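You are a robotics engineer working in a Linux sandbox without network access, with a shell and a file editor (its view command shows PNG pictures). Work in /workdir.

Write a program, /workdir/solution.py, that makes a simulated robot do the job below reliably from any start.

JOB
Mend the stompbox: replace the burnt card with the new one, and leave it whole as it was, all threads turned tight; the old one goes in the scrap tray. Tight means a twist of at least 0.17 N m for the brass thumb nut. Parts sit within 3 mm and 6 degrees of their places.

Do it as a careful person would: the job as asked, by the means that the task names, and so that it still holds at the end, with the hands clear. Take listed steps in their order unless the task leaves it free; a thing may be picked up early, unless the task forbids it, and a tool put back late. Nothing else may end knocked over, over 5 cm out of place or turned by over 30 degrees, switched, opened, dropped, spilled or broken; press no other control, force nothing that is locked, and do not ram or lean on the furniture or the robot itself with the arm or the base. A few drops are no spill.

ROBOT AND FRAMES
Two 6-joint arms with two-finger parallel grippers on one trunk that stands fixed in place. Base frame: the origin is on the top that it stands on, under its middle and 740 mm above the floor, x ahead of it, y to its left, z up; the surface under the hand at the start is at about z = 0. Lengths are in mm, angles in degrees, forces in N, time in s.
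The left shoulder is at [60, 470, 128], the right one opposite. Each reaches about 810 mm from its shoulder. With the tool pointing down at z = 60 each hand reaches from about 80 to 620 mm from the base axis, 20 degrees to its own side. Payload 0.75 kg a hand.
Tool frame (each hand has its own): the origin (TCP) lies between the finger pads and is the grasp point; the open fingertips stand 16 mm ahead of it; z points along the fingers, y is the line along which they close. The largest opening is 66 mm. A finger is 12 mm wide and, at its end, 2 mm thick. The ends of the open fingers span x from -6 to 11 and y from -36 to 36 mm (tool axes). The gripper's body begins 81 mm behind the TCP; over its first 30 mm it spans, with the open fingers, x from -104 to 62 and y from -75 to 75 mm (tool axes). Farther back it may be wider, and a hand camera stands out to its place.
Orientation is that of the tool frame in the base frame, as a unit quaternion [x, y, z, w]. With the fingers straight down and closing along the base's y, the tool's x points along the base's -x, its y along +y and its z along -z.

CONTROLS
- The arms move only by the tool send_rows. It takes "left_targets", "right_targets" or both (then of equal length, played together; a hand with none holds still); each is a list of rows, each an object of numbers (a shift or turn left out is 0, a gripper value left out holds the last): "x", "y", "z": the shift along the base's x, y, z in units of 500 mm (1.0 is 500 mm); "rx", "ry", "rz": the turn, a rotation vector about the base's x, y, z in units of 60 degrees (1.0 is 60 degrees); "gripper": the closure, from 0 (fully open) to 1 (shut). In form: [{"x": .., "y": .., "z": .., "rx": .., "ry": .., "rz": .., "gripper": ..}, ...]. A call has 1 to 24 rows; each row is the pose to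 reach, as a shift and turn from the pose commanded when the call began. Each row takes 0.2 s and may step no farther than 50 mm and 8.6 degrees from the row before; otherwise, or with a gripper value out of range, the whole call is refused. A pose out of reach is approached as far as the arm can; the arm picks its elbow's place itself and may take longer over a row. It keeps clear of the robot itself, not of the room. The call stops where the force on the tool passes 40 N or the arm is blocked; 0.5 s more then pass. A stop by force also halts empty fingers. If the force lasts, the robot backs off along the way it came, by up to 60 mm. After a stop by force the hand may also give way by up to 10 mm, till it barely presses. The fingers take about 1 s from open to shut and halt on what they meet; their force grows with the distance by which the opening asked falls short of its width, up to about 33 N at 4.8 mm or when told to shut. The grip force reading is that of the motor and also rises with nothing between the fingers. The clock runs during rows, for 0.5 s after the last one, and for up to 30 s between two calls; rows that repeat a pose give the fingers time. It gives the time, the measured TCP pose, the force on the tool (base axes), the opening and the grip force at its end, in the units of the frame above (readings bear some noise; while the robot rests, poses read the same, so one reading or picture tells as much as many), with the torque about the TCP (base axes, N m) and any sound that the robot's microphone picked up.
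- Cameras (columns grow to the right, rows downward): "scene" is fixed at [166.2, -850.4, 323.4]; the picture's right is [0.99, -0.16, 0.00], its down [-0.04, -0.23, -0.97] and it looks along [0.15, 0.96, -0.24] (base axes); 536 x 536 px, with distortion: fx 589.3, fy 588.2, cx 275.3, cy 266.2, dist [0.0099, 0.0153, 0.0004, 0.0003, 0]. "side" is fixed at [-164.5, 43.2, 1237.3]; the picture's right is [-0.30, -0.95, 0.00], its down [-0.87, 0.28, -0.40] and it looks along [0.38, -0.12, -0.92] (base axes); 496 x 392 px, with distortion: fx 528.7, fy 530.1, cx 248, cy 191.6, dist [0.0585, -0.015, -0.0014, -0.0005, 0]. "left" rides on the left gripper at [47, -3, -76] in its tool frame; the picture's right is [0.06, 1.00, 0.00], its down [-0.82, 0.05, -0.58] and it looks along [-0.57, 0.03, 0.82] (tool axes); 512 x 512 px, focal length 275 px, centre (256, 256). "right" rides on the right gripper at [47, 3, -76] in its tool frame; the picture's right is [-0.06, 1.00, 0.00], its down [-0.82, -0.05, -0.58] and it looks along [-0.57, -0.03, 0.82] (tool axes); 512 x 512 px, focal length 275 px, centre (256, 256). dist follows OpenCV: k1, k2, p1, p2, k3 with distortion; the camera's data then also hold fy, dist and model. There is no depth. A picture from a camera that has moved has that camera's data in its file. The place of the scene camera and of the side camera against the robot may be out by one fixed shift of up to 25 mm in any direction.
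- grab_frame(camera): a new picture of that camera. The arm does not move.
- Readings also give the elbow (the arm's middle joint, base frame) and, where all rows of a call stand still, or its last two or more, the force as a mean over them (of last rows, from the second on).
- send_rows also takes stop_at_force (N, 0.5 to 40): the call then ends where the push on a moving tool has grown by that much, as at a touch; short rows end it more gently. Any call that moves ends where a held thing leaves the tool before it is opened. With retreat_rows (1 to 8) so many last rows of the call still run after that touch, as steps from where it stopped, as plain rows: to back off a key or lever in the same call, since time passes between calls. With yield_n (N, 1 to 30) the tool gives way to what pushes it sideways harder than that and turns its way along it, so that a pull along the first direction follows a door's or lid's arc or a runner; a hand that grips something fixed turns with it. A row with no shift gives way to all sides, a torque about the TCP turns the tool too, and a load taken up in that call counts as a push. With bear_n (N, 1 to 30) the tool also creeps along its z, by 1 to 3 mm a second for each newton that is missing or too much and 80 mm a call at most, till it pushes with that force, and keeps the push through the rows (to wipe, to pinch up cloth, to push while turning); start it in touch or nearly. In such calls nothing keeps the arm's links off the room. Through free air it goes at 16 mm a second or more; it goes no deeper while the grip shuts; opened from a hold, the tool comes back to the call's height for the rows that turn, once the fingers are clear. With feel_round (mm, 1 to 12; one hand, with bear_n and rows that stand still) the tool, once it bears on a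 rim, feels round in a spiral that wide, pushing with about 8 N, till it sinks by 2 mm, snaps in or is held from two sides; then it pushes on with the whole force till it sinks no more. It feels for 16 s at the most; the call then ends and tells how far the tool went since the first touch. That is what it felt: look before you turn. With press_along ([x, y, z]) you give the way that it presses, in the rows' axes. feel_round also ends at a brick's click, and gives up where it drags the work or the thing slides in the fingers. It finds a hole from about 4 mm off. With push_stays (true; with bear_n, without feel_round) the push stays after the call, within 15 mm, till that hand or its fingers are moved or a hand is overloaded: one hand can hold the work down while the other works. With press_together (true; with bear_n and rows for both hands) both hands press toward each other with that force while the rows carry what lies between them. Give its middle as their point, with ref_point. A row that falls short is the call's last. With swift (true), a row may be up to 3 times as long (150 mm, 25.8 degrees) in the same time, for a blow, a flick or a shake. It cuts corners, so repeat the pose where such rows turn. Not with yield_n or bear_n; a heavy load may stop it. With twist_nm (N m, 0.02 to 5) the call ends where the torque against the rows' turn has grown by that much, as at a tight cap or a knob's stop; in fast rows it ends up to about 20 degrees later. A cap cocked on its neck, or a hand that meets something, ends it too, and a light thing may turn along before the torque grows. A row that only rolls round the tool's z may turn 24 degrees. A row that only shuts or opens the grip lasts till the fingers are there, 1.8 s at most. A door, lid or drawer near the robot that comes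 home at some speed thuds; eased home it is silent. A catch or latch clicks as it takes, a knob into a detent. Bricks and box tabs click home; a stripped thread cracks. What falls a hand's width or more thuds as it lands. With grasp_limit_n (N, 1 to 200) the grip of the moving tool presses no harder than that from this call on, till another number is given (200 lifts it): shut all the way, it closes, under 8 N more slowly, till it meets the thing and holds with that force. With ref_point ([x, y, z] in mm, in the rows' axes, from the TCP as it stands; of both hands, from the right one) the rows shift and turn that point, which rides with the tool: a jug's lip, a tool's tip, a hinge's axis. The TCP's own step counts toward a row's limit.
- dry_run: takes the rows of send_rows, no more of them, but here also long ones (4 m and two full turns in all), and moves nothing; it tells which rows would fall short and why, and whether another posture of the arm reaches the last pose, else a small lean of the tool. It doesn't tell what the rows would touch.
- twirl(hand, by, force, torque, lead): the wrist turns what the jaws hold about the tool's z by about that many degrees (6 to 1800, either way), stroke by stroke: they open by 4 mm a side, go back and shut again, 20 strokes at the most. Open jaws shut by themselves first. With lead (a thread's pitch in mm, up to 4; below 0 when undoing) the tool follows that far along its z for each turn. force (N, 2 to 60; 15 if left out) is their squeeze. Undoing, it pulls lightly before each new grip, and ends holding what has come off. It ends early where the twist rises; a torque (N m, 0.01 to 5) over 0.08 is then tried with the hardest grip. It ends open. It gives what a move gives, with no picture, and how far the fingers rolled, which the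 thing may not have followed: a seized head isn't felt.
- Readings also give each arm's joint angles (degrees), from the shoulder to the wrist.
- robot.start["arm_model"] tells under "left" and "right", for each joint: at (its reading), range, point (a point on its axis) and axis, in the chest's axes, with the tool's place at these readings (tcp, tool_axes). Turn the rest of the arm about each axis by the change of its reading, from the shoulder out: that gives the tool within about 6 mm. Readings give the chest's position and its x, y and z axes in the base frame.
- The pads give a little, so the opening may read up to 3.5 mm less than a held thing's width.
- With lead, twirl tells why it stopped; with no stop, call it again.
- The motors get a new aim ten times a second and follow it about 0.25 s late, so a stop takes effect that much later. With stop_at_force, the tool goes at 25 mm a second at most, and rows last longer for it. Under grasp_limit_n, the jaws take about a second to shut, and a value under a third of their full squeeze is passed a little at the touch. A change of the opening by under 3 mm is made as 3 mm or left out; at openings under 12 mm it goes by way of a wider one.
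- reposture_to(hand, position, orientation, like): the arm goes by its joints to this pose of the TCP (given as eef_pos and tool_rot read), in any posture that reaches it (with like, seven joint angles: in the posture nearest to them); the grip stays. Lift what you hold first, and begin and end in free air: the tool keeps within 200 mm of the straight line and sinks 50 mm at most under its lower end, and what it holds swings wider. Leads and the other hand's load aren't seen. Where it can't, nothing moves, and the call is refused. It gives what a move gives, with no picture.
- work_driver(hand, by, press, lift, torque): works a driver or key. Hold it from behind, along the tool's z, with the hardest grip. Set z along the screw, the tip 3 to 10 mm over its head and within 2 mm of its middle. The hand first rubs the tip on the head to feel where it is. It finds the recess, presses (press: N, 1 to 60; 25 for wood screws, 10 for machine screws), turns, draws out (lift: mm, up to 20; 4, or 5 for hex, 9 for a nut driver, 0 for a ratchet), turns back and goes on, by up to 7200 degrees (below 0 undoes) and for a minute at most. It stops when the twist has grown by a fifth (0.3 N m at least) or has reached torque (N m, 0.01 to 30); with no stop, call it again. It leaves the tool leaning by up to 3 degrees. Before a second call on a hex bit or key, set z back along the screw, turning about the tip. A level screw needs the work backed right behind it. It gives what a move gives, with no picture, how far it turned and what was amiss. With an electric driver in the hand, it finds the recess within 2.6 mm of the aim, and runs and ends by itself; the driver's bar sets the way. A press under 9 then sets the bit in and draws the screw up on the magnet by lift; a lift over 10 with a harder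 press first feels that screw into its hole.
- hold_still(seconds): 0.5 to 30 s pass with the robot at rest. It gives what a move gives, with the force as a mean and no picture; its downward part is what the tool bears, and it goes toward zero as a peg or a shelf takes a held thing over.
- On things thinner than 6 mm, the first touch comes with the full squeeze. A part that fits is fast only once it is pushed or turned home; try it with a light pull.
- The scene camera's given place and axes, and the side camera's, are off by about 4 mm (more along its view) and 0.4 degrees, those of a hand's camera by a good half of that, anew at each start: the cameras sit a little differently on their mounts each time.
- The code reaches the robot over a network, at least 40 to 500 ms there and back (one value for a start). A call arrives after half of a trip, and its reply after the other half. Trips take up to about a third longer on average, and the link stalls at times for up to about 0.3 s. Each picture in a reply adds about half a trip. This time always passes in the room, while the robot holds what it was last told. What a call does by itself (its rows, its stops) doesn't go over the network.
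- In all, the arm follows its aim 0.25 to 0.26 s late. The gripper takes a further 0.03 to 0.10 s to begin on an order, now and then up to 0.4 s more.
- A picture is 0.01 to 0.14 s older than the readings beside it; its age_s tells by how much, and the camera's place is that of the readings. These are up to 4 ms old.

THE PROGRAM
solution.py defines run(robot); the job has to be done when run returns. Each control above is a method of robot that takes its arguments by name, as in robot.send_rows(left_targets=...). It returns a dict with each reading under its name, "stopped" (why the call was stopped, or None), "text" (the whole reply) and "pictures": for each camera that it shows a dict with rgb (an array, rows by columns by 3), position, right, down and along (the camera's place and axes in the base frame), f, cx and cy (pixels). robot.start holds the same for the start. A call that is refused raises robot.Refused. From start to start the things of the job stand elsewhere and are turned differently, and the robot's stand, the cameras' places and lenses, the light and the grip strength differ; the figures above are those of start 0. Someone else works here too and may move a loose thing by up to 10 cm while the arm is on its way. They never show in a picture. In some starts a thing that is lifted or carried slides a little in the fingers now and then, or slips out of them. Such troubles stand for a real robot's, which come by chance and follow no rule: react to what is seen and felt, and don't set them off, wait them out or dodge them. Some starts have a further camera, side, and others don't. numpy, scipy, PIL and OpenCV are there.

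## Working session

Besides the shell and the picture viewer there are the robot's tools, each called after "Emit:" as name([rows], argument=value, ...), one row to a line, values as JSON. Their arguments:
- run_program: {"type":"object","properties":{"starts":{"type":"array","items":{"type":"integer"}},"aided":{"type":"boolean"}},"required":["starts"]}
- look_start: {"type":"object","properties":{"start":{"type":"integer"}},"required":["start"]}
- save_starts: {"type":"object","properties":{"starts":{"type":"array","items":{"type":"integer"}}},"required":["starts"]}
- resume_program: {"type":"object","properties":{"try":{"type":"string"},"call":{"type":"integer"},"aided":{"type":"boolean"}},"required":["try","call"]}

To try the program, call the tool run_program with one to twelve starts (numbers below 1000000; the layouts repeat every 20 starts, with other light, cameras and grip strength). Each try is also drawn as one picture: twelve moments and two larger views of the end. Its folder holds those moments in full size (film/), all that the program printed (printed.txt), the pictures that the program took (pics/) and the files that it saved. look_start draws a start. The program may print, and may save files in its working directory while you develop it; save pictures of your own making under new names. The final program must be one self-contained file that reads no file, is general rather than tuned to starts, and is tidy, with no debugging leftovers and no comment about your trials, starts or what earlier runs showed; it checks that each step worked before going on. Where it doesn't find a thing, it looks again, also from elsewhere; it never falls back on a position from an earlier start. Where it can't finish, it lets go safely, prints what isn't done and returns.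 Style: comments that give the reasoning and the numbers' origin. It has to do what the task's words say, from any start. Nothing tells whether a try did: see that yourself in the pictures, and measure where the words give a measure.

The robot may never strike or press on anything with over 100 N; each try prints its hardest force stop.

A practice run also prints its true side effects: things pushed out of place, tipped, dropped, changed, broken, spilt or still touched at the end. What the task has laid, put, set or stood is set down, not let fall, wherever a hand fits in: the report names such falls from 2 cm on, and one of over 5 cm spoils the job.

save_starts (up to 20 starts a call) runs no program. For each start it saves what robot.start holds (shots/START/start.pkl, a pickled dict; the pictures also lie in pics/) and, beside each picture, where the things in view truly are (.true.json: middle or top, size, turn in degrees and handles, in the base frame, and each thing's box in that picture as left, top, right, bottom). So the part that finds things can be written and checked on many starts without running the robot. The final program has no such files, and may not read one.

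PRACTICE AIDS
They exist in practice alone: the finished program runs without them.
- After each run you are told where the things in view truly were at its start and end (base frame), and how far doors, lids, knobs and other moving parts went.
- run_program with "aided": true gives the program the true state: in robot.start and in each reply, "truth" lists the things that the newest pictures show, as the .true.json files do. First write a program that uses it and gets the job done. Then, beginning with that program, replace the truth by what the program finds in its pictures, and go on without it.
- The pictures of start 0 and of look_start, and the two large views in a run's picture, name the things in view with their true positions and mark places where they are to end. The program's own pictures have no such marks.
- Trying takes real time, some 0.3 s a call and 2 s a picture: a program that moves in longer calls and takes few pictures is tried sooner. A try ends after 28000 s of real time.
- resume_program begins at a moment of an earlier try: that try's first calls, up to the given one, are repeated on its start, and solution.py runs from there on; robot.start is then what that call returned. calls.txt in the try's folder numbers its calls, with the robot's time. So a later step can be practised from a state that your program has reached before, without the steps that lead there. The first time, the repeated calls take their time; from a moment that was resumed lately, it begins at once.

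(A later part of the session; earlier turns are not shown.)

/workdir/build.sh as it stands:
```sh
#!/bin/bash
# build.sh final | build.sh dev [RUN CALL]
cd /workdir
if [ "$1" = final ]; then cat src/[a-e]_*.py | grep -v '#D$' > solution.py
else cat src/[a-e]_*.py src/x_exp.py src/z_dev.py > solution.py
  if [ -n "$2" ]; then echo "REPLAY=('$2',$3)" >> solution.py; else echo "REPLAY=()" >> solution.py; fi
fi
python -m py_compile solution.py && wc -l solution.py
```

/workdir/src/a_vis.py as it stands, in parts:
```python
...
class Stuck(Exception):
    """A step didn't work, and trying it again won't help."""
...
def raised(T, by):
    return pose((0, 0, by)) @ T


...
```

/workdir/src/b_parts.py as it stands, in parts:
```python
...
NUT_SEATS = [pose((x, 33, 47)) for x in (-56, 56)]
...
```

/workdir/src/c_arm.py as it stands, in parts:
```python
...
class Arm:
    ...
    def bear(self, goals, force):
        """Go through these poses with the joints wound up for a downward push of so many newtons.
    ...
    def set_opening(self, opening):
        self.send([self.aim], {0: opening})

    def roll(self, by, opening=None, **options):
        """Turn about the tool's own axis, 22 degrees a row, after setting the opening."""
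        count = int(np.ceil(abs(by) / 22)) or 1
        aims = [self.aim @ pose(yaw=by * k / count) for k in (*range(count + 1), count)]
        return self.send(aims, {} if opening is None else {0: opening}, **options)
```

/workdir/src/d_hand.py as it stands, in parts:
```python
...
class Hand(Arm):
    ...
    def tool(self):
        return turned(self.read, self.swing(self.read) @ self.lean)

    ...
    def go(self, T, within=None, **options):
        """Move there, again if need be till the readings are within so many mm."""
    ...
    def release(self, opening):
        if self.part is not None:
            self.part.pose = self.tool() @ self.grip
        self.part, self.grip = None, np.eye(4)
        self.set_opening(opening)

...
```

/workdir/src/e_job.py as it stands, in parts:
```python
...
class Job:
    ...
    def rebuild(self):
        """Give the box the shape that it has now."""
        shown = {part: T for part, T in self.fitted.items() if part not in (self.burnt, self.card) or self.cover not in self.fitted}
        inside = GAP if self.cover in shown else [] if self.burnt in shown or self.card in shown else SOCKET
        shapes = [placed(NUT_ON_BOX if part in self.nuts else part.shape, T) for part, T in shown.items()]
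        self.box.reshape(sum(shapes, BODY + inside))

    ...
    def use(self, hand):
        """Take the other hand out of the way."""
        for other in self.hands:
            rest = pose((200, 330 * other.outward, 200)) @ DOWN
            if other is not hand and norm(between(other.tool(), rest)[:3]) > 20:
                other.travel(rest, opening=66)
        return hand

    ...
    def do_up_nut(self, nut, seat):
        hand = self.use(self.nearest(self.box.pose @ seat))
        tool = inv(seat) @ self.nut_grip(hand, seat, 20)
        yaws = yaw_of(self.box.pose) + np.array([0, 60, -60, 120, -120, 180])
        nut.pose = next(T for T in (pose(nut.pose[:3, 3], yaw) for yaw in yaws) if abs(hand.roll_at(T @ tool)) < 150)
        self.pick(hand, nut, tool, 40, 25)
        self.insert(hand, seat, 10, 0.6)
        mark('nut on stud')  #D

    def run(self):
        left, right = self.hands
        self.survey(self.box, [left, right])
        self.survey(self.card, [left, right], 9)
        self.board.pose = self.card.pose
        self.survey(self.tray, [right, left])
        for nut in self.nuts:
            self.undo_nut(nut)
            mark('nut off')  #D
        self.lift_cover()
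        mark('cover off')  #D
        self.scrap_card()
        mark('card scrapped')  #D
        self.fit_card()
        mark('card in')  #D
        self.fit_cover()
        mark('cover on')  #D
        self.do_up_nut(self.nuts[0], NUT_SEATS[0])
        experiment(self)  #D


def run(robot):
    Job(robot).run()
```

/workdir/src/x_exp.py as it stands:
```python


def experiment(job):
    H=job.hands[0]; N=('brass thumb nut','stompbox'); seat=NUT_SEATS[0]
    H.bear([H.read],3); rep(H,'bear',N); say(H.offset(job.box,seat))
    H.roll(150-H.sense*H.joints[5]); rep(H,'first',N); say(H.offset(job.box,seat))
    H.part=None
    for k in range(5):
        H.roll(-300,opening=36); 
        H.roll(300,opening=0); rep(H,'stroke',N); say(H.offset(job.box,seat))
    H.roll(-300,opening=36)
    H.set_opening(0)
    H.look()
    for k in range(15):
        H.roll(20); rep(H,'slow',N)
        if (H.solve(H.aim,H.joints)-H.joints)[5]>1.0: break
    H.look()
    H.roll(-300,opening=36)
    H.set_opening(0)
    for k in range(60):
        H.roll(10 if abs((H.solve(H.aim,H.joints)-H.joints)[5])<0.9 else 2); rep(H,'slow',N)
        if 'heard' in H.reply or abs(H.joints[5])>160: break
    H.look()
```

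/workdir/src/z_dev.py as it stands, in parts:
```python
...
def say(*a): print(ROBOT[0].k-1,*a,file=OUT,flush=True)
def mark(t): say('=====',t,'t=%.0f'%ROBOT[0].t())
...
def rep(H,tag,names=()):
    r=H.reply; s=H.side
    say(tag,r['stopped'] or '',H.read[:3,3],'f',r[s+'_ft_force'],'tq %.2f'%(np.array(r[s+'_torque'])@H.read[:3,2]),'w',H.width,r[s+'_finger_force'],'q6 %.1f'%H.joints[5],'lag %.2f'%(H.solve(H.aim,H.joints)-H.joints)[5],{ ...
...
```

```bash
cd /workdir; d=$(ls -d runs/* | tail -1); echo $d; sed -n '/^323 slow/,$p' $d/log.txt | cut -c1-160; cat $d/printed.txt | tail -5; tail -3 $d/calls.txt
```

```text
runs/028_start9
323 slow  [295.5  59.3  75.3] f [1.8, -4.4, 1.3] tq -0.12 w 23.2 32.6 q6 -149.6 lag -0.36  stompbox 241,36,29/-125/0 brass thu 300,63,56/-163/0 brass thu 175,-1
327 slow  [295.1  58.9  75.7] f [0.4, -1.6, -0.7] tq -0.14 w 23.2 32.8 q6 140.7 lag -0.60  stompbox 241,36,29/-125/0 brass thu 300,63,56/-172/0 brass thu 175,-1
328 slow  [294.9  58.9  75.7] f [-2.7, 3.0, 0.4] tq -0.12 w 23.2 32.9 q6 130.4 lag -0.30  stompbox 241,36,29/-125/0 brass thu 300,63,56/177/0 brass thu 175,-110
329 slow  [294.8  59.   75.7] f [-2.6, 4.5, 1.1] tq -0.14 w 23.2 33.1 q6 120.3 lag -0.23  stompbox 241,36,29/-125/0 brass thu 300,63,56/167/0 brass thu 175,-110
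330 slow  [294.7  59.   75.7] f [-1.2, -0.1, 0.4] tq -0.13 w 23.2 33.0 q6 110.6 lag -0.52  stompbox 241,36,29/-125/0 brass thu 300,63,56/158/0 brass thu 175,-11
331 slow  [294.5  58.9  75.4] f [-1.9, 4.2, 0.2] tq -0.12 w 23.2 33.1 q6 100.6 lag -0.55  stompbox 241,36,29/-125/0 brass thu 300,63,56/148/0 brass thu 175,-110
332 slow  [294.4  59.   75.4] f [-0.2, 1.0, -0.5] tq -0.15 w 23.2 32.7 q6 90.8 lag -0.71  stompbox 241,36,29/-125/0 brass thu 300,63,56/138/0 brass thu 175,-110
333 slow  [294.3  59.1  75.4] f [-3.7, 5.2, -1.2] tq -0.12 w 23.2 33.0 q6 80.9 lag -0.82  stompbox 241,36,29/-125/0 brass thu 300,63,56/128/0 brass thu 175,-110
334 slow  [294.3  59.2  75.3] f [-1.3, 2.3, -0.1] tq -0.09 w 23.2 33.0 q6 70.4 lag -0.40  stompbox 241,36,29/-125/0 brass thu 300,63,56/118/0 brass thu 175,-110
335 slow  [294.3  59.3  75.3] f [-1.5, 1.9, -0.3] tq -0.10 w 23.2 33.4 q6 60.8 lag -0.82  stompbox 241,36,29/-125/0 brass thu 300,63,56/108/0 brass thu 175,-110
336 slow  [294.2  59.4  75.5] f [-3.7, 6.3, -0.4] tq -0.18 w 23.2 33.1 q6 50.5 lag -0.48  stompbox 241,36,29/-125/0 brass thu 300,63,56/97/0 brass thu 175,-110,
337 slow  [294.3  59.5  75.4] f [-0.2, 0.2, 0.4] tq -0.16 w 23.2 32.6 q6 40.7 lag -0.73  stompbox 241,36,29/-125/0 brass thu 300,63,56/88/0 brass thu 175,-110,9
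338 slow  [294.3  59.6  75.4] f [-2.2, 4.3, 0.2] tq -0.09 w 23.2 33.1 q6 30.1 lag -0.10  stompbox 241,36,29/-125/0 brass thu 300,63,56/77/0 brass thu 175,-110,9
339 slow  [294.4  59.7  75.4] f [-0.6, 1.1, -0.7] tq -0.14 w 23.2 32.8 q6 20.6 lag -0.58  stompbox 241,36,29/-125/0 brass thu 300,63,56/68/0 brass thu 175,-110,
340 slow  [294.5  59.8  75.4] f [-0.5, 0.9, 0.4] tq -0.13 w 23.2 32.9 q6 10.7 lag -0.71  stompbox 241,36,29/-125/0 brass thu 300,63,56/58/0 brass thu 175,-110,9
341 slow  [294.6  59.9  75.4] f [-1.3, 0.6, 0.4] tq -0.07 w 23.2 32.9 q6 0.2 lag -0.25  stompbox 241,36,29/-125/0 brass thu 300,63,55/47/0 brass thu 175,-110,9/
342 slow  [294.9  60.1  75.3] f [-0.5, 1.9, -0.1] tq -0.07 w 23.2 33.2 q6 -9.6 lag -0.42  stompbox 241,36,29/-125/0 brass thu 300,63,55/37/0 brass thu 175,-110,
343 slow  [295.   60.1  75.3] f [-1.5, 2.0, -0.2] tq -0.09 w 23.2 32.8 q6 -19.4 lag -0.58  stompbox 241,36,29/-125/0 brass thu 300,63,55/28/0 brass thu 175,-110
344 slow  [295.2  60.1  75.3] f [-1.0, 1.8, 1.0] tq -0.12 w 23.2 33.6 q6 -29.5 lag -0.48  stompbox 241,36,29/-125/0 brass thu 300,63,55/17/0 brass thu 175,-110,
345 slow  [295.3  60.1  75.3] f [-1.5, 3.5, -0.4] tq -0.15 w 23.2 32.9 q6 -39.4 lag -0.56  stompbox 241,36,29/-125/0 brass thu 300,63,55/8/0 brass thu 175,-110,
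346 slow  [295.5  60.2  75.4] f [-0.1, -0.5, 0.7] tq -0.33 w 23.2 32.7 q6 -49.4 lag -0.56  stompbox 241,36,29/-125/0 brass thu 300,63,55/-2/0 brass thu 175,-110
347 slow  [295.5  60.   75.4] f [1.6, -3.3, 0.4] tq -0.51 w 23.4 32.8 q6 -58.9 lag -1.12  stompbox 241,36,29/-125/0 brass thu 300,63,55/-9/0 brass thu 175,-110,
348 slow  [295.6  60.   75.4] f [1.1, -2.1, 0.0] tq -0.43 w 23.4 32.7 q6 -61.0 lag -0.97  stompbox 241,36,29/-125/0 brass thu 300,63,55/-10/0 brass thu 175,-110
349 slow  [295.8  60.   75.4] f [0.0, -0.6, 0.1] tq -0.47 w 23.6 33.2 q6 -63.0 lag -1.02  stompbox 241,36,29/-125/0 brass thu 300,63,55/-11/0 brass thu 175,-110
350 slow  [296.   60.   75.4] f [1.5, -0.6, -0.4] tq -0.47 w 23.6 33.0 q6 -64.7 lag -1.31  stompbox 241,36,29/-125/0 brass thu 300,63,55/-11/0 brass thu 175,-11
351 slow  [296.2  60.1  75.4] f [1.0, -0.7, 0.8] tq -0.41 w 23.6 33.3 q6 -66.7 lag -1.31  stompbox 241,36,29/-125/0 brass thu 300,62,55/-11/0 brass thu 175,-110
352 slow  [296.5  60.3  75.4] f [-1.4, 4.6, -0.2] tq -0.42 w 23.8 32.6 q6 -68.9 lag -1.12  stompbox 241,36,29/-125/0 brass thu 300,62,55/-12/0 brass thu 175,-11
353 slow  [296.8  60.1  75.3] f [1.5, -2.2, -0.4] tq -0.36 w 23.8 32.6 q6 -71.4 lag -0.59  stompbox 241,36,29/-126/0 brass thu 300,62,55/-12/0 brass thu 175,-11
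354 slow  [298.7  61.3  75.3] f [0.0, 3.0, -1.1] tq -0.27 w 23.0 32.8 q6 -81.3 lag -0.63  stompbox 241,36,29/-126/0 brass thu 300,62,55/-12/0 brass thu 175,-110
355 slow  [300.9  63.   75.4] f [1.1, 1.4, 0.2] tq -0.01 w 21.6 33.5 q6 -91.6 lag -0.38  stompbox 240,36,29/-125/0 brass thu 300,63,55/-12/0 brass thu 175,-110,
356 slow  [302.8  63.8  75.6] f [0.9, 3.2, 0.6] tq -0.12 w 19.6 32.9 q6 -101.8 lag -0.19  stompbox 240,37,29/-125/0 brass thu 299,64,55/-11/0 brass thu 175,-110
357 SHORT t: 664.6
left_eef_pos: [307.7, 65.8, 76.3]
left_tool_rot: [0.993, 0.11, -0.019, 0.023]
left_ft_force: [0.3, 0.5, 0.1]
left_torque: [0.07, 0.11, 0.01]
left_grip_width: 0.0
left_finger_force: 23.9
left_joint angles: [57.2, 25.9, 0.0, 82.8, 3.3, 69.9, -111.2]
left_elbow: [160.0, 314.9, 372.1]
right_eef {}
357 slow stopped in row 3 (left hand): the held thing left the tool; the commanded pose is now the measured one [307.7  65.8  76.3] f [0.3, 0.5, 0.1] tq -0.02 w
358 slow  [307.9  64.9  76.5] f [-0.8, 0.4, -1.2] tq -0.07 w 0.0 24.0 q6 -121.0 lag -0.26  stompbox 238,37,29/-124/0 brass thu 297,65,55/-11/0 brass thu 175,-11
359 slow  [307.9  65.9  76.6] f [-3.1, 5.3, -1.8] tq -0.09 w 0.0 24.3 q6 -131.2 lag -0.09  stompbox 238,37,29/-124/0 brass thu 297,65,55/-11/0 brass thu 175,-11
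360 slow  [308.2  66.2  76.9] f [-0.2, 2.1, -0.8] tq -0.07 w 0.0 24.3 q6 -141.4 lag 0.18  stompbox 238,37,29/-124/0 brass thu 297,65,55/-11/0 brass thu 175,-110
361 slow  [307.5  67.2  77.3] f [-4.5, 5.9, -0.4] tq -0.10 w 0.0 24.2 q6 -151.1 lag -0.14  stompbox 238,37,29/-124/0 brass thu 297,65,55/-11/0 brass thu 175,-11
362 slow  [307.4  66.9  77.4] f [-3.8, 7.6, -1.2] tq -0.11 w 0.0 23.6 q6 -161.3 lag 0.02  stompbox 238,37,29/-124/0 brass thu 297,65,55/-11/0 brass thu 175,-110
363 ===== end cpu 12 t=671
361 669.6 s send_rows
362 670.8 s send_rows
363 670.9 s grab_frame
```

```bash
cd /workdir; python - <<'E'
p='src/c_arm.py'; s=open(p).read()
s+='''
    def twist(self):
        """The torque with which the wrist turns clockwise, its own friction included."""
        return -np.dot(self.reply[self.side + '_torque'], self.read[:3, 2])
'''
open(p,'w').write(s)
p='src/e_job.py'; s=open(p).read()
s=s.replace("""        mark('nut on stud')  #D
""","""        mark('nut on stud')  #D
        self.fitted[nut] = seat
        self.rebuild()
        hand.release(36)
        # Seven strokes stop 60 degrees short of the thread's end. A stop at speed would come 20 degrees late.
        for stroke in range(7):
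            hand.roll(-150 - hand.sense * hand.joints[5], opening=36)
            hand.set_opening(0)
            hand.bear([hand.read], 3)
            hand.roll(300, twist_nm=0.15)
            rep(hand, 'stroke', ('brass thumb nut', 'stompbox'))  #D
        hand.roll(-300, opening=36)
        self.tighten(hand, seat)
        hand.set_opening(36)
        hand.go(raised(hand.tool(), 45), step=10)

    def tighten(self, hand, seat):
        \"\"\"Turn in steps of 3 degrees, each of which adds 0.08 N m once the nut is down.

        Stopping when three readings average 0.21 N m over the wrist's friction leaves about 0.3: well over the
        0.17 asked and under the 0.36 at which the pads slip.
        \"\"\"
        friction = []
        for _ in range(6):
            hand.roll(3)
            friction.append(hand.twist())
        for _ in range(4):
            hand.set_opening(0)
            twists = []
            while hand.sense * hand.joints[5] < 155:
                hand.roll(3)
                twists.append(hand.twist() - np.mean(friction[1:]))
                if sum(twists[-3:]) > 3 * 0.21:
                    say('tight', np.array(friction), len(twists), np.array(twists[-10:])); rep(hand, 'tight', ('brass thumb nut', 'stompbox'))  #D
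                    return
            hand.roll(-300, opening=36)
        raise Stuck("a thumb nut doesn't come tight")
""")
s=s.replace("""        self.do_up_nut(self.nuts[0], NUT_SEATS[0])
""","""        for nut, seat in zip(self.nuts, NUT_SEATS):
            self.do_up_nut(nut, seat)
            mark('nut tight')  #D
        self.use(None)
""")
open(p,'w').write(s)
E
printf '\n\ndef experiment(job): pass\n' > src/x_exp.py; ./build.sh dev 026_start9 293
```

```text
1154 solution.py
```

Emit:
resume_program(try="026_start9", call=293, aided=true)

```text
start 9: the program ran to its end; ended at 874 s after 192 calls; force stops 0; side effects: none; picture: runs/029_start9/film.png
truly, at the start (base frame, mm): stompbox middle [239.0, 29.0, 29.0], turned -125.0 degrees; stompbox cover middle [266.0, 10.0, 28.0], turned -125.0 degrees; new card middle [360.0, 213.0, 22.0], turned -87.0 degrees; brass thumb nut middle [299.0, 55.0, 55.0], turned -125.0 degrees; brass thumb nut middle [234.0, -36.0, 55.0], turned -125.0 degrees; scrap tray top [360.0, -227.0, 4.0], turned -89.0 degrees; spares board middle [348.0, 212.0, 8.0], turned -87.0 degrees; scrap tray middle [360.0, -227.0, 13.0], turned -89.0 degrees; stompbox leaflet middle [649.0, -9.0, 133.0], turned -93.0 degrees; red synth plug middle [320.0, 455.0, 7.0], turned -90.0 degrees; blue synth plug middle [320.0, -456.0, 7.0], turned -90.0 degrees; red synth plug middle [320.0, 480.0, 7.0], turned -90.0 degrees; blue synth plug middle [320.0, -481.0, 7.0], turned -90.0 degrees; red synth lead middle [436.0, 468.0, 2.0]; blue synth lead middle [436.0, -468.0, 2.0]; yellow synth plug middle [320.0, 502.0, 7.0], turned -90.0 degrees
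truly, at the end (base frame, mm): stompbox middle [241.0, 36.0, 29.0], turned -124.0 degrees; stompbox cover middle [269.0, 17.0, 28.0], turned -125.0 degrees; brass thumb nut middle [300.0, 64.0, 55.0], turned -7.0 degrees; brass thumb nut middle [237.0, -29.0, 55.0], turned -136.0 degrees; burnt card middle [366.0, -228.0, 17.0], turned -94.0 degrees; scrap tray top [360.0, -227.0, 4.0], turned -89.0 degrees; red synth plug middle [320.0, 455.0, 7.0], turned -90.0 degrees; red synth plug middle [320.0, 480.0, 7.0], turned -90.0 degrees; blue synth plug middle [320.0, -456.0, 7.0], turned -90.0 degrees; spares board middle [348.0, 212.0, 8.0], turned -87.0 degrees; scrap tray middle [360.0, -227.0, 13.0], turned -89.0 degrees; yellow synth plug middle [320.0, 502.0, 7.0], turned -90.0 degrees; blue synth plug middle [320.0, -481.0, 7.0], turned -90.0 degrees; green synth plug middle [320.0, -502.0, 7.0], turned -90.0 degrees; yellow synth plug middle [320.0, 526.0, 7.0], turned -90.0 degrees; purple synth plug middle [320.0, 548.0, 7.0], turned -90.0 degrees
```

```bash
cd /workdir; d=$(ls -d runs/* | tail -1); echo $d; sed -n '/nut on stud/,$p' $d/log.txt | cut -c1-200
```

```text
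runs/029_start9
293 ===== nut on stud t=531
298 stroke  [294.6  58.2  77.9] f [-3.4, 4.4, -0.3] tq -0.07 w 23.6 32.8 q6 -149.7 lag -0.59  stompbox 241,35,29/-126/0 brass thu 301,61,61/74/0 brass thu 175,-110,9/-108/0
302 stroke  [296.1  57.7  77.1] f [-1.5, 2.4, -0.5] tq -0.09 w 23.2 32.6 q6 -150.0 lag -0.37  stompbox 241,35,29/-126/0 brass thu 301,61,60/134/0 brass thu 175,-110,9/-108/0
306 stroke  [296.1  58.   76.2] f [-0.3, 0.3, 0.5] tq -0.10 w 23.2 33.1 q6 -150.2 lag -0.15  stompbox 241,35,29/-126/0 brass thu 301,62,59/-165/0 brass thu 175,-110,9/-108/0
310 stroke  [295.6  58.6  75.5] f [-1.2, 0.9, 0.0] tq -0.11 w 23.2 32.5 q6 -149.4 lag -0.81  stompbox 241,36,29/-125/0 brass thu 301,62,58/-104/0 brass thu 175,-110,9/-108/0
314 stroke  [295.2  59.   74.6] f [3.1, -5.6, 2.9] tq -0.12 w 23.2 33.6 q6 -150.5 lag -0.48  stompbox 241,36,29/-125/0 brass thu 301,62,57/-44/0 brass thu 175,-110,9/-108/0
318 stroke  [294.2  60.6  74. ] f [0.2, -1.4, 1.5] tq -0.12 w 23.6 33.4 q6 -150.3 lag -0.16  stompbox 241,37,29/-125/0 brass thu 300,64,56/15/0 brass thu 175,-110,9/-108/0
322 stroke  [295.1  60.   73.1] f [0.9, -1.6, 2.3] tq -0.12 w 23.2 32.7 q6 -149.7 lag -0.30  stompbox 241,37,29/-125/0 brass thu 300,64,56/76/0 brass thu 175,-110,9/-108/0
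363 tight [0.12 0.11 0.13 0.12 0.1  0.12] 33 [0.09 0.12 0.15 0.1  0.08 0.17 0.16 0.2  0.25 0.33]
363 tight  [295.7  60.5  72.6] f [-1.5, 0.1, -0.6] tq -0.44 w 23.6 32.9 q6 34.3 lag -1.30  stompbox 241,37,29/-124/0 brass thu 300,65,55/-8/0 brass thu 175,-110,9/-108/0
365 ===== nut tight t=679
369   #47 r saw thumb nut 0.87 80 at [ 179.05 -117.11    5.68] -125.5 moved [-1.06 -1.36  1.54  0.  ] lean [ 0.92 -2.85] spare 201
371   #48 r saw thumb nut 0.92 90 at [ 179.17 -117.21    4.92] -125.5 moved [ 0.    0.17 -0.76  0.  ] lean [ 0.92 -2.85] spare 206
371    align [ 1.09 -0.51 -1.38 -0.29 -0.01 -0.05]
376   #49 r saw thumb nut 0.82 107 at [ 179.05 -117.31    3.83] -125.5 moved [ 0.14 -0.03 -1.09 -0.  ] lean [ 0.92 -2.85] spare 212
376    align [ 1.21 -1.46 -1.84 -0.39  0.03 -0.09]
380   #50 r saw thumb nut 0.86 114 at [ 179.22 -117.55    3.65] -125.5 moved [ 0.1   0.27 -0.18 -0.  ] lean [ 0.92 -2.85] spare 213
380    align [ 1.33 -0.25 -0.54 -0.12 -0.02 -0.11]
383   #51 r saw thumb nut 0.83 110 at [ 179.07 -117.47    3.73] -125.5 moved [ 0.03 -0.18  0.08 -0.  ] lean [ 0.92 -2.85] spare 213
383    align [ 1.31  0.36 -0.11 -0.01 -0.04 -0.1 ]
385   #52 r saw thumb nut 0.83 110 at [ 179.25 -117.37    4.15] -125.5 moved [-0.18  0.08  0.42 -0.  ] lean [ 0.92 -2.85] spare 213
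385    align [ 1.3   0.41 -0.31  0.02 -0.04 -0.1 ]
387   #53 r saw thumb nut 0.83 110 at [ 179.35 -117.47    4.02] -125.5 moved [ 0.03  0.14 -0.13 -0.  ] lean [ 0.92 -2.85] spare 212
387    align [ 1.28  0.05 -0.52 -0.03 -0.03 -0.09]
392   #54 r saw thumb nut 0.86 112 at [ 179.15 -117.72    3.78] -125.5 moved [ 0.33 -0.03 -0.24  0.  ] lean [ 0.92 -2.85] spare 213
392    align [ 0.9  -0.61 -0.71 -0.18  0.03 -0.09]
393 hold thumb nut 23.2
397   #55 held thumb nut 0.57 71 moved [-0.25  1.    0.51  0.01  0.01  0.  ] at [-0.89  0.14 20.92] sd [0.16 0.42 0.62 0.67 0.68 0.01]
397   #55 r saw stompbox 0.89 451 at [244.28  28.46   1.78] -123.6 moved [-4.2   5.67 -1.63  1.88] lean [ 0.61 -2.44] spare 89
401   #56 held thumb nut 0.69 81 moved [-0.3  -0.09  0.42  0.02  0.02  0.  ] at [-1.19  0.05 21.34] sd [0.15 0.4  0.6  0.69 0.68 0.01]
401   #56 r saw stompbox 0.88 441 at [244.22  27.98   0.85] -123.4 moved [ 0.38  0.15 -0.93  0.21] lean [ 0.33 -2.19] spare 94
401    align [ 1.28  1.05 -0.08  0.55 -0.08  0.13]
404   #57 held thumb nut 0.67 80 moved [-0.2  -0.08  0.29  0.01  0.04  0.  ] at [-1.39 -0.03 21.63] sd [0.14 0.39 0.58 0.68 0.67 0.01]
404   #57 r saw stompbox 0.88 437 at [244.34  27.84   0.9 ] -123.4 moved [0.01 0.13 0.05 0.02] lean [ 0.27 -2.17] spare 95
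404    align [ 0.61  1.63  0.38  0.3   0.01 -0.09]
406   #58 held thumb nut 0.60 72 moved [-0.09  0.01  0.14  0.01  0.05  0.  ] at [-1.48 -0.02 21.77] sd [0.14 0.41 0.6  0.68 0.67 0.01]
406   #58 r saw stompbox 0.88 441 at [244.5   27.88   0.99] -123.4 moved [-0.12  0.1   0.09 -0.  ] lean [ 0.29 -2.17] spare 95
406    align [ 0.27  0.67  0.79  0.11 -0.04 -0.04]
408    peck [0. 0.] [-0.8  -0.54  7.34 -0.1   0.32  0.03]
408 ===== nut on stud t=734
413 stroke  [243.  -35.7  76.4] f [0.9, 0.3, -0.6] tq -0.14 w 23.2 32.9 q6 149.9 lag 0.07  stompbox 242,37,29/-124/0 brass thu 300,64,55/-7/0 brass thu 238,-28,61/-41/0
417 stroke  [243.  -36.9  75.7] f [1.4, 3.8, 0.5] tq -0.10 w 23.2 33.2 q6 150.0 lag 0.38  stompbox 242,37,29/-124/0 brass thu 300,64,55/-7/0 brass thu 238,-28,60/21/0
421 stroke  [243.  -37.7  75.5] f [0.0, 0.8, 0.1] tq -0.14 w 23.2 33.3 q6 150.1 lag 0.51  stompbox 242,36,29/-124/0 brass thu 300,64,55/-7/0 brass thu 238,-29,59/81/0
425 stroke  [242.7 -37.4  74.8] f [-0.1, 1.0, 0.1] tq -0.14 w 23.2 33.3 q6 150.0 lag 0.57  stompbox 242,36,29/-124/0 brass thu 300,64,55/-7/0 brass thu 238,-29,58/142/0
429 stroke  [242.7 -37.2  74.3] f [-2.4, -3.3, -0.4] tq -0.08 w 23.2 32.9 q6 150.1 lag 0.58  stompbox 242,36,29/-124/0 brass thu 300,64,55/-7/0 brass thu 237,-29,57/-158/0
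433 stroke  [242.9 -37.4  73.8] f [-0.4, 1.7, 0.9] tq -0.09 w 23.2 33.3 q6 150.6 lag 0.16  stompbox 242,36,29/-124/0 brass thu 300,64,55/-7/0 brass thu 237,-29,56/-98/0
437 stroke  [242.7 -37.7  72.9] f [1.9, 5.1, 2.2] tq -0.10 w 23.2 32.6 q6 149.6 lag 0.35  stompbox 242,36,29/-124/0 brass thu 300,64,55/-7/0 brass thu 237,-29,56/-38/0
482 tight [0.04 0.09 0.08 0.08 0.05 0.13] 37 [ 0.1   0.1   0.1   0.09  0.11 -0.02  0.13  0.16  0.23  0.25]
482 tight  [242.5 -37.7  72.4] f [2.5, 4.6, 3.3] tq -0.34 w 23.2 33.0 q6 -21.9 lag 1.00  stompbox 241,36,29/-124/0 brass thu 300,64,55/-7/0 brass thu 237,-29,55/-136/0
484 ===== nut tight t=870
485 ===== end cpu 13 t=874
```

```bash
cd /workdir/tmp; cat > t31.py <<'E'
import pickle,sys,glob,numpy as np
from scipy.spatial.transform import Rotation as R
run=glob.glob('/workdir/runs/'+sys.argv[1]+'*')[0]; C=pickle.load(open(run+'/calls.pkl','rb')); s=sys.argv[2]
for k in eval(sys.argv[3]):
    n,a,r=C[k]
    if s+'_torque' not in r: continue
    z=R.from_quat(r[s+'_tool_rot']).as_matrix()
    t=[x for x in r.get('truth',[]) if 'nut' in x['name'] or x['name']=='stompbox']
    print(k,'%.2f'%-(np.array(r[s+'_torque'])@z[:,2]),np.round(np.array(r[s+'_torque'])@z[:,:2],2),r[s+'_ft_force'],r[s+'_grip_width'],r[s+'_joint angles'][6],r[s+'_eef_pos'],[(x['centre'][2],x['yaw']) for x in t])
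E
python t31.py 029 left "range(322,366)"; python t31.py 029 right "range(437,485)"
```

```text
322 0.12 [-0.18 -0.03] [0.9, -1.6, 2.3] 23.2 -149.6 [295.1, 60.0, 73.1] [(29.0, -125.0), (56.0, 76.0), (9.0, -108.0)]
323 -0.07 [-0.03  0.02] [3.4, -5.1, 0.8] 36.4 149.9 [295.5, 60.4, 72.8] [(29.0, -125.0), (56.0, 75.0), (9.0, -108.0)]
324 0.12 [-0.12 -0.04] [0.8, -1.7, 0.4] 36.4 147.6 [295.5, 61.0, 72.7] [(29.0, -125.0), (56.0, 75.0), (9.0, -108.0)]
325 0.11 [-0.05 -0.  ] [1.4, -1.6, -0.5] 36.4 144.5 [295.5, 61.0, 72.7] [(29.0, -125.0), (56.0, 75.0), (9.0, -108.0)]
326 0.13 [-0.    0.01] [1.3, -2.0, 0.4] 36.4 141.6 [295.6, 61.1, 72.6] [(29.0, -125.0), (56.0, 75.0), (9.0, -108.0)]
327 0.12 [-0.03  0.09] [0.5, -1.0, 0.0] 36.4 138.6 [295.6, 60.9, 72.6] [(29.0, -125.0), (56.0, 75.0), (9.0, -108.0)]
328 0.10 [-0.04  0.03] [0.9, -1.9, -0.3] 36.4 135.6 [295.7, 61.0, 72.6] [(29.0, -125.0), (56.0, 75.0), (9.0, -108.0)]
329 0.12 [-0.04  0.09] [0.5, -1.2, -0.2] 36.4 132.6 [295.6, 60.8, 72.5] [(29.0, -125.0), (56.0, 75.0), (9.0, -108.0)]
330 0.11 [0.17 0.18] [-1.8, 4.6, -0.6] 23.9 132.4 [295.4, 61.9, 72.7] [(29.0, -125.0), (56.0, 76.0), (9.0, -108.0)]
331 0.07 [ 0.28 -0.05] [-1.5, 2.2, 0.4] 23.9 129.3 [295.5, 61.9, 72.7] [(29.0, -125.0), (56.0, 73.0), (9.0, -108.0)]
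332 0.14 [0.2  0.13] [-1.1, 2.4, 0.5] 23.9 126.6 [295.5, 61.8, 72.7] [(29.0, -125.0), (56.0, 70.0), (9.0, -108.0)]
333 0.17 [0.2  0.14] [-2.0, 3.5, -0.9] 23.9 123.6 [295.6, 61.8, 72.7] [(29.0, -125.0), (56.0, 67.0), (9.0, -108.0)]
334 0.07 [ 0.24 -0.08] [-0.7, 3.4, 0.1] 23.9 120.2 [295.7, 61.8, 72.7] [(29.0, -125.0), (56.0, 64.0), (9.0, -108.0)]
335 0.15 [0.26 0.13] [-2.0, 3.3, -0.9] 23.9 117.5 [295.8, 61.7, 72.7] [(29.0, -125.0), (56.0, 61.0), (9.0, -108.0)]
336 0.11 [0.11 0.  ] [0.4, -1.3, -0.1] 23.9 114.7 [295.8, 61.7, 72.7] [(29.0, -125.0), (56.0, 59.0), (9.0, -108.0)]
337 0.11 [0.13 0.01] [1.7, -0.8, 0.2] 23.9 111.8 [295.9, 61.6, 72.7] [(29.0, -125.0), (56.0, 56.0), (9.0, -108.0)]
338 0.10 [0.1  0.02] [0.5, -2.1, 1.3] 23.9 108.6 [296.0, 61.6, 72.6] [(29.0, -125.0), (55.0, 52.0), (9.0, -108.0)]
339 0.05 [ 0.1  -0.19] [1.7, -2.5, 0.4] 23.9 105.1 [296.1, 61.5, 72.6] [(29.0, -125.0), (55.0, 49.0), (9.0, -108.0)]
340 0.11 [0.12 0.01] [1.0, -1.7, -0.2] 23.9 102.8 [296.1, 61.5, 72.6] [(29.0, -125.0), (55.0, 47.0), (9.0, -108.0)]
341 0.09 [0.14 0.03] [1.1, -0.3, -0.1] 23.9 99.5 [296.2, 61.4, 72.6] [(29.0, -125.0), (55.0, 43.0), (9.0, -108.0)]
342 0.13 [0.18 0.04] [1.4, -1.3, 0.1] 23.9 96.6 [296.2, 61.3, 72.6] [(29.0, -125.0), (55.0, 41.0), (9.0, -108.0)]
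343 0.14 [0.15 0.01] [0.9, -1.3, 0.9] 23.9 93.8 [296.3, 61.3, 72.6] [(29.0, -125.0), (55.0, 38.0), (9.0, -108.0)]
344 0.12 [0.22 0.04] [0.7, -1.1, -0.6] 23.9 90.4 [296.3, 61.2, 72.6] [(29.0, -125.0), (55.0, 34.0), (9.0, -108.0)]
345 0.15 [0.18 0.  ] [0.9, -1.3, -0.4] 23.9 87.5 [296.3, 61.1, 72.6] [(29.0, -125.0), (55.0, 32.0), (9.0, -108.0)]
346 0.12 [0.13 0.05] [4.2, -5.3, 2.8] 23.9 84.7 [296.4, 61.1, 72.6] [(29.0, -125.0), (55.0, 29.0), (9.0, -108.0)]
347 0.13 [0.16 0.02] [3.4, -5.4, 1.5] 23.9 81.6 [296.3, 61.1, 72.6] [(29.0, -125.0), (55.0, 26.0), (9.0, -108.0)]
348 0.16 [ 0.35 -0.03] [-0.5, 0.6, 0.5] 23.9 78.7 [296.3, 61.1, 72.6] [(29.0, -125.0), (55.0, 23.0), (9.0, -108.0)]
349 0.16 [ 0.47 -0.07] [-1.2, 2.8, -0.3] 23.9 75.5 [296.3, 61.1, 72.5] [(29.0, -125.0), (55.0, 20.0), (9.0, -108.0)]
350 0.16 [ 0.47 -0.08] [-1.9, 1.9, 0.9] 23.9 72.5 [296.3, 61.0, 72.6] [(29.0, -125.0), (55.0, 17.0), (9.0, -108.0)]
351 0.17 [ 0.48 -0.14] [-1.8, 1.3, 0.0] 23.9 69.8 [296.3, 61.0, 72.5] [(29.0, -125.0), (55.0, 14.0), (9.0, -108.0)]
352 0.21 [ 0.48 -0.11] [-2.1, 3.1, 0.4] 23.9 66.9 [296.0, 61.5, 72.6] [(29.0, -124.0), (55.0, 11.0), (9.0, -108.0)]
353 0.20 [0.19 0.  ] [1.5, -1.0, 0.5] 23.9 63.9 [296.0, 61.4, 72.6] [(29.0, -124.0), (55.0, 8.0), (9.0, -108.0)]
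354 0.20 [ 0.18 -0.02] [0.0, -0.8, -0.7] 23.9 60.8 [296.1, 61.4, 72.6] [(29.0, -124.0), (55.0, 5.0), (9.0, -108.0)]
355 0.23 [ 0.15 -0.08] [1.4, -1.3, 0.2] 23.9 57.7 [296.1, 61.3, 72.6] [(29.0, -124.0), (55.0, 2.0), (9.0, -108.0)]
356 0.27 [0.01 0.02] [0.3, -1.7, -0.2] 23.8 54.8 [296.1, 61.2, 72.6] [(29.0, -124.0), (55.0, 2.0), (9.0, -108.0)]
357 0.22 [ 0.04 -0.02] [0.8, -0.1, -0.4] 23.6 51.7 [296.1, 61.1, 72.6] [(29.0, -124.0), (55.0, 1.0), (9.0, -108.0)]
358 0.20 [ 0.1  -0.05] [0.7, -1.3, 0.6] 23.6 48.8 [296.1, 61.0, 72.6] [(29.0, -124.0), (55.0, 1.0), (9.0, -108.0)]
359 0.29 [ 0.1  -0.02] [0.0, -0.9, 0.3] 23.6 45.9 [295.9, 61.0, 72.6] [(29.0, -124.0), (55.0, 0.0), (9.0, -108.0)]
360 0.28 [ 0.11 -0.02] [1.1, -2.0, -0.3] 23.6 43.1 [295.9, 60.9, 72.6] [(29.0, -124.0), (55.0, -2.0), (9.0, -108.0)]
361 0.32 [0.06 0.01] [2.6, -5.6, 2.6] 23.6 40.1 [295.8, 60.8, 72.6] [(29.0, -124.0), (55.0, -4.0), (9.0, -108.0)]
362 0.37 [-0.07 -0.04] [2.9, -6.2, 2.3] 23.6 37.1 [295.8, 60.8, 72.6] [(29.0, -124.0), (55.0, -6.0), (9.0, -108.0)]
363 0.44 [ 0.21 -0.28] [-1.5, 0.1, -0.6] 23.6 34.2 [295.7, 60.5, 72.6] [(29.0, -124.0), (55.0, -8.0), (9.0, -108.0)]
364 0.08 [ 0.11 -0.04] [-0.6, 0.3, -0.6] 35.5 33.4 [295.2, 61.8, 72.6] [(29.0, -124.0), (55.0, -8.0), (9.0, -108.0)]
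365 -0.01 [0.03 0.1 ] [1.2, -0.5, -0.4] 35.5 33.9 [295.6, 62.8, 117.6] [(29.0, -124.0), (55.0, -8.0), (9.0, -108.0)]
437 0.10 [-0.09 -0.12] [1.9, 5.1, 2.2] 23.2 149.6 [242.7, -37.7, 72.9] [(29.0, -124.0), (55.0, -7.0), (56.0, -38.0)]
438 -0.05 [0.03 0.08] [-0.1, -0.6, 0.4] 36.4 -149.4 [242.6, -38.0, 73.0] [(29.0, -124.0), (55.0, -7.0), (56.0, -38.0)]
439 0.04 [ 0.02 -0.1 ] [-0.5, -0.6, 0.9] 36.4 -147.1 [243.5, -38.1, 73.1] [(29.0, -124.0), (55.0, -7.0), (56.0, -38.0)]
440 0.09 [-0.   0.1] [0.2, 1.4, -0.1] 36.4 -144.5 [242.3, -37.8, 73.2] [(29.0, -124.0), (55.0, -7.0), (56.0, -38.0)]
441 0.08 [ 0.02 -0.09] [1.5, 2.7, 0.2] 36.4 -141.4 [243.4, -37.8, 72.8] [(29.0, -124.0), (55.0, -7.0), (56.0, -38.0)]
442 0.08 [-0.1  -0.01] [1.4, 4.2, 1.4] 36.4 -138.4 [243.7, -36.9, 72.8] [(29.0, -124.0), (55.0, -7.0), (56.0, -38.0)]
443 0.05 [ 0.1 -0. ] [0.1, 1.5, -0.2] 36.4 -135.0 [243.5, -37.4, 72.7] [(29.0, -124.0), (55.0, -7.0), (56.0, -38.0)]
444 0.13 [0.05 0.1 ] [0.2, 2.0, 0.7] 36.4 -132.1 [243.7, -38.1, 72.7] [(29.0, -124.0), (55.0, -7.0), (56.0, -38.0)]
445 0.09 [0.01 0.15] [-0.8, -0.5, -0.3] 23.9 -132.1 [242.9, -37.5, 72.7] [(29.0, -124.0), (55.0, -7.0), (56.0, -37.0)]
446 0.12 [-0.1  0.1] [-1.6, -0.7, -0.2] 23.9 -129.4 [242.9, -37.5, 72.7] [(29.0, -124.0), (55.0, -7.0), (56.0, -40.0)]
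447 0.10 [-0.09 -0.03] [1.9, 5.2, 1.9] 23.9 -126.3 [242.9, -37.5, 72.7] [(29.0, -124.0), (55.0, -7.0), (56.0, -43.0)]
448 0.10 [-0.01  0.08] [-3.9, -7.4, -0.8] 23.9 -123.4 [242.9, -37.5, 72.7] [(29.0, -124.0), (55.0, -7.0), (56.0, -45.0)]
449 0.10 [-0.12 -0.1 ] [0.1, -0.2, 0.2] 23.8 -119.9 [242.9, -37.5, 72.7] [(29.0, -124.0), (55.0, -7.0), (56.0, -49.0)]
450 0.12 [-0.02  0.1 ] [-2.7, -4.5, -0.2] 23.8 -117.3 [242.9, -37.5, 72.7] [(29.0, -124.0), (55.0, -7.0), (56.0, -51.0)]
451 0.08 [-0.13 -0.06] [-1.1, -0.8, 0.4] 23.8 -114.0 [242.9, -37.5, 72.7] [(29.0, -124.0), (55.0, -7.0), (56.0, -55.0)]
452 0.10 [-0.4   0.02] [1.3, 4.3, 3.5] 23.8 -111.2 [242.9, -37.5, 72.7] [(29.0, -124.0), (55.0, -7.0), (56.0, -58.0)]
453 0.12 [-0.15 -0.1 ] [0.1, 0.7, 0.7] 23.8 -107.9 [242.9, -37.5, 72.7] [(29.0, -124.0), (55.0, -7.0), (56.0, -61.0)]
454 0.11 [-0.03  0.2 ] [-2.3, -3.6, -0.1] 23.8 -105.4 [242.9, -37.5, 72.7] [(29.0, -124.0), (55.0, -7.0), (56.0, -63.0)]
455 0.08 [-0.12 -0.09] [-0.7, 0.0, 0.8] 23.8 -102.1 [242.9, -37.5, 72.6] [(29.0, -124.0), (55.0, -7.0), (56.0, -67.0)]
456 0.07 [-0.07 -0.1 ] [-0.1, -0.9, 1.4] 23.8 -98.8 [242.9, -37.5, 72.6] [(29.0, -124.0), (55.0, -7.0), (56.0, -70.0)]
457 0.10 [-0.43  0.05] [1.3, 4.9, 4.5] 23.8 -96.4 [242.9, -37.5, 72.6] [(29.0, -124.0), (55.0, -7.0), (56.0, -72.0)]
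458 0.08 [-0.22 -0.11] [1.2, 3.5, 2.7] 23.8 -92.8 [242.9, -37.6, 72.6] [(29.0, -124.0), (55.0, -7.0), (56.0, -76.0)]
459 0.11 [-0.2  0.1] [1.0, 0.6, 0.3] 23.8 -90.4 [242.9, -37.6, 72.6] [(29.0, -124.0), (55.0, -7.0), (55.0, -78.0)]
460 0.11 [-0.29 -0.08] [1.7, 4.6, 2.3] 23.8 -87.2 [242.9, -37.6, 72.6] [(29.0, -124.0), (55.0, -7.0), (55.0, -81.0)]
461 0.12 [-0.27 -0.05] [2.1, 4.3, 2.1] 23.8 -84.1 [242.9, -37.6, 72.6] [(29.0, -124.0), (55.0, -7.0), (55.0, -84.0)]
462 0.12 [0.1  0.03] [-1.0, -3.1, 0.1] 23.8 -81.3 [242.9, -37.6, 72.6] [(29.0, -124.0), (55.0, -7.0), (55.0, -87.0)]
463 0.10 [-0.19 -0.05] [1.3, 3.8, 1.5] 23.8 -77.9 [242.9, -37.6, 72.6] [(29.0, -124.0), (55.0, -7.0), (55.0, -91.0)]
464 0.15 [0.06 0.18] [0.6, 1.2, 1.0] 23.8 -75.5 [242.9, -37.6, 72.5] [(29.0, -124.0), (55.0, -7.0), (55.0, -93.0)]
465 0.12 [ 0.04 -0.06] [1.8, 4.3, 2.2] 23.8 -72.0 [242.9, -37.6, 72.5] [(29.0, -124.0), (55.0, -7.0), (55.0, -97.0)]
466 0.08 [ 0.   -0.05] [0.2, -0.1, 0.5] 23.8 -69.2 [242.9, -37.6, 72.5] [(29.0, -124.0), (55.0, -7.0), (55.0, -99.0)]
467 0.09 [ 0.27 -0.06] [-1.5, -3.8, 0.2] 23.8 -66.0 [242.9, -37.6, 72.5] [(29.0, -124.0), (55.0, -7.0), (55.0, -102.0)]
468 0.10 [0.05 0.11] [1.6, 2.6, 0.8] 23.8 -63.2 [242.9, -37.6, 72.5] [(29.0, -124.0), (55.0, -7.0), (55.0, -105.0)]
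469 0.10 [-0.05 -0.05] [0.9, 0.4, 2.0] 23.8 -60.1 [242.9, -37.6, 72.5] [(29.0, -124.0), (55.0, -7.0), (55.0, -108.0)]
470 0.09 [-0.16 -0.03] [2.2, 3.9, 2.2] 23.8 -56.9 [242.9, -37.6, 72.5] [(29.0, -124.0), (55.0, -7.0), (55.0, -111.0)]
471 0.15 [ 0.27 -0.12] [-0.7, -3.6, 0.4] 23.8 -54.2 [242.9, -37.6, 72.5] [(29.0, -124.0), (55.0, -7.0), (55.0, -114.0)]
472 0.14 [ 0.01 -0.17] [0.1, -1.7, -0.1] 23.8 -51.0 [242.8, -37.6, 72.5] [(29.0, -124.0), (55.0, -7.0), (55.0, -117.0)]
473 0.18 [-0.21  0.22] [2.6, 7.7, 5.1] 23.8 -48.5 [242.8, -37.6, 72.5] [(29.0, -124.0), (55.0, -7.0), (55.0, -120.0)]
474 0.18 [ 0.21 -0.1 ] [-1.1, -4.1, -0.1] 23.8 -45.2 [242.8, -37.6, 72.5] [(29.0, -124.0), (55.0, -7.0), (55.0, -123.0)]
475 0.19 [ 0.16 -0.15] [-1.9, -2.5, -0.5] 23.8 -42.3 [242.8, -37.6, 72.5] [(29.0, -124.0), (55.0, -7.0), (55.0, -126.0)]
476 0.18 [ 0.06 -0.1 ] [-1.1, -4.7, 0.0] 23.8 -39.2 [242.7, -37.9, 72.5] [(29.0, -124.0), (55.0, -7.0), (55.0, -128.0)]
477 0.20 [0.02 0.18] [1.1, 5.1, 2.5] 23.6 -36.4 [242.5, -37.4, 72.5] [(29.0, -124.0), (55.0, -7.0), (55.0, -128.0)]
478 0.06 [-0.01 -0.09] [0.6, 2.2, 1.9] 23.4 -33.1 [242.6, -37.6, 72.5] [(29.0, -124.0), (55.0, -7.0), (55.0, -129.0)]
479 0.21 [-0.05 -0.1 ] [0.7, -0.4, 1.0] 23.2 -30.2 [242.6, -37.7, 72.5] [(29.0, -124.0), (55.0, -7.0), (55.0, -130.0)]
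480 0.24 [-0.06  0.2 ] [2.1, 4.1, 2.8] 23.2 -27.8 [242.6, -37.6, 72.4] [(29.0, -124.0), (55.0, -7.0), (55.0, -132.0)]
481 0.32 [ 0.05 -0.17] [-2.6, -7.5, 0.2] 23.2 -24.7 [242.5, -37.8, 72.5] [(29.0, -124.0), (55.0, -7.0), (55.0, -134.0)]
482 0.34 [-0.02  0.18] [2.5, 4.6, 3.3] 23.2 -21.9 [242.5, -37.7, 72.4] [(29.0, -124.0), (55.0, -7.0), (55.0, -136.0)]
483 -0.00 [0.01 0.07] [-0.1, -0.1, -0.1] 36.4 -21.8 [242.5, -37.8, 72.5] [(29.0, -124.0), (55.0, -7.0), (55.0, -136.0)]
484 -0.06 [0.03 0.06] [1.3, 1.4, 0.1] 36.4 -21.9 [242.9, -38.3, 118.3] [(29.0, -124.0), (55.0, -7.0), (55.0, -136.0)]
```

```bash
cd /workdir; python - <<'E'
p='src/e_job.py'; s=open(p).read()
s=s.replace("if sum(twists[-3:]) > 3 * 0.21:","if sum(twists[-3:]) > 3 * 0.24 or sum(twists[-8:]) > 8 * 0.2:")
s=s.replace("""        for _ in range(6):
            hand.roll(3)
            friction""","""        for _ in range(9):
            hand.roll(3)
            friction""")
open(p,'w').write(s)
E
./build.sh dev; mkdir -p bak; cp -r src bak/src_01
```

```text
1154 solution.py
```

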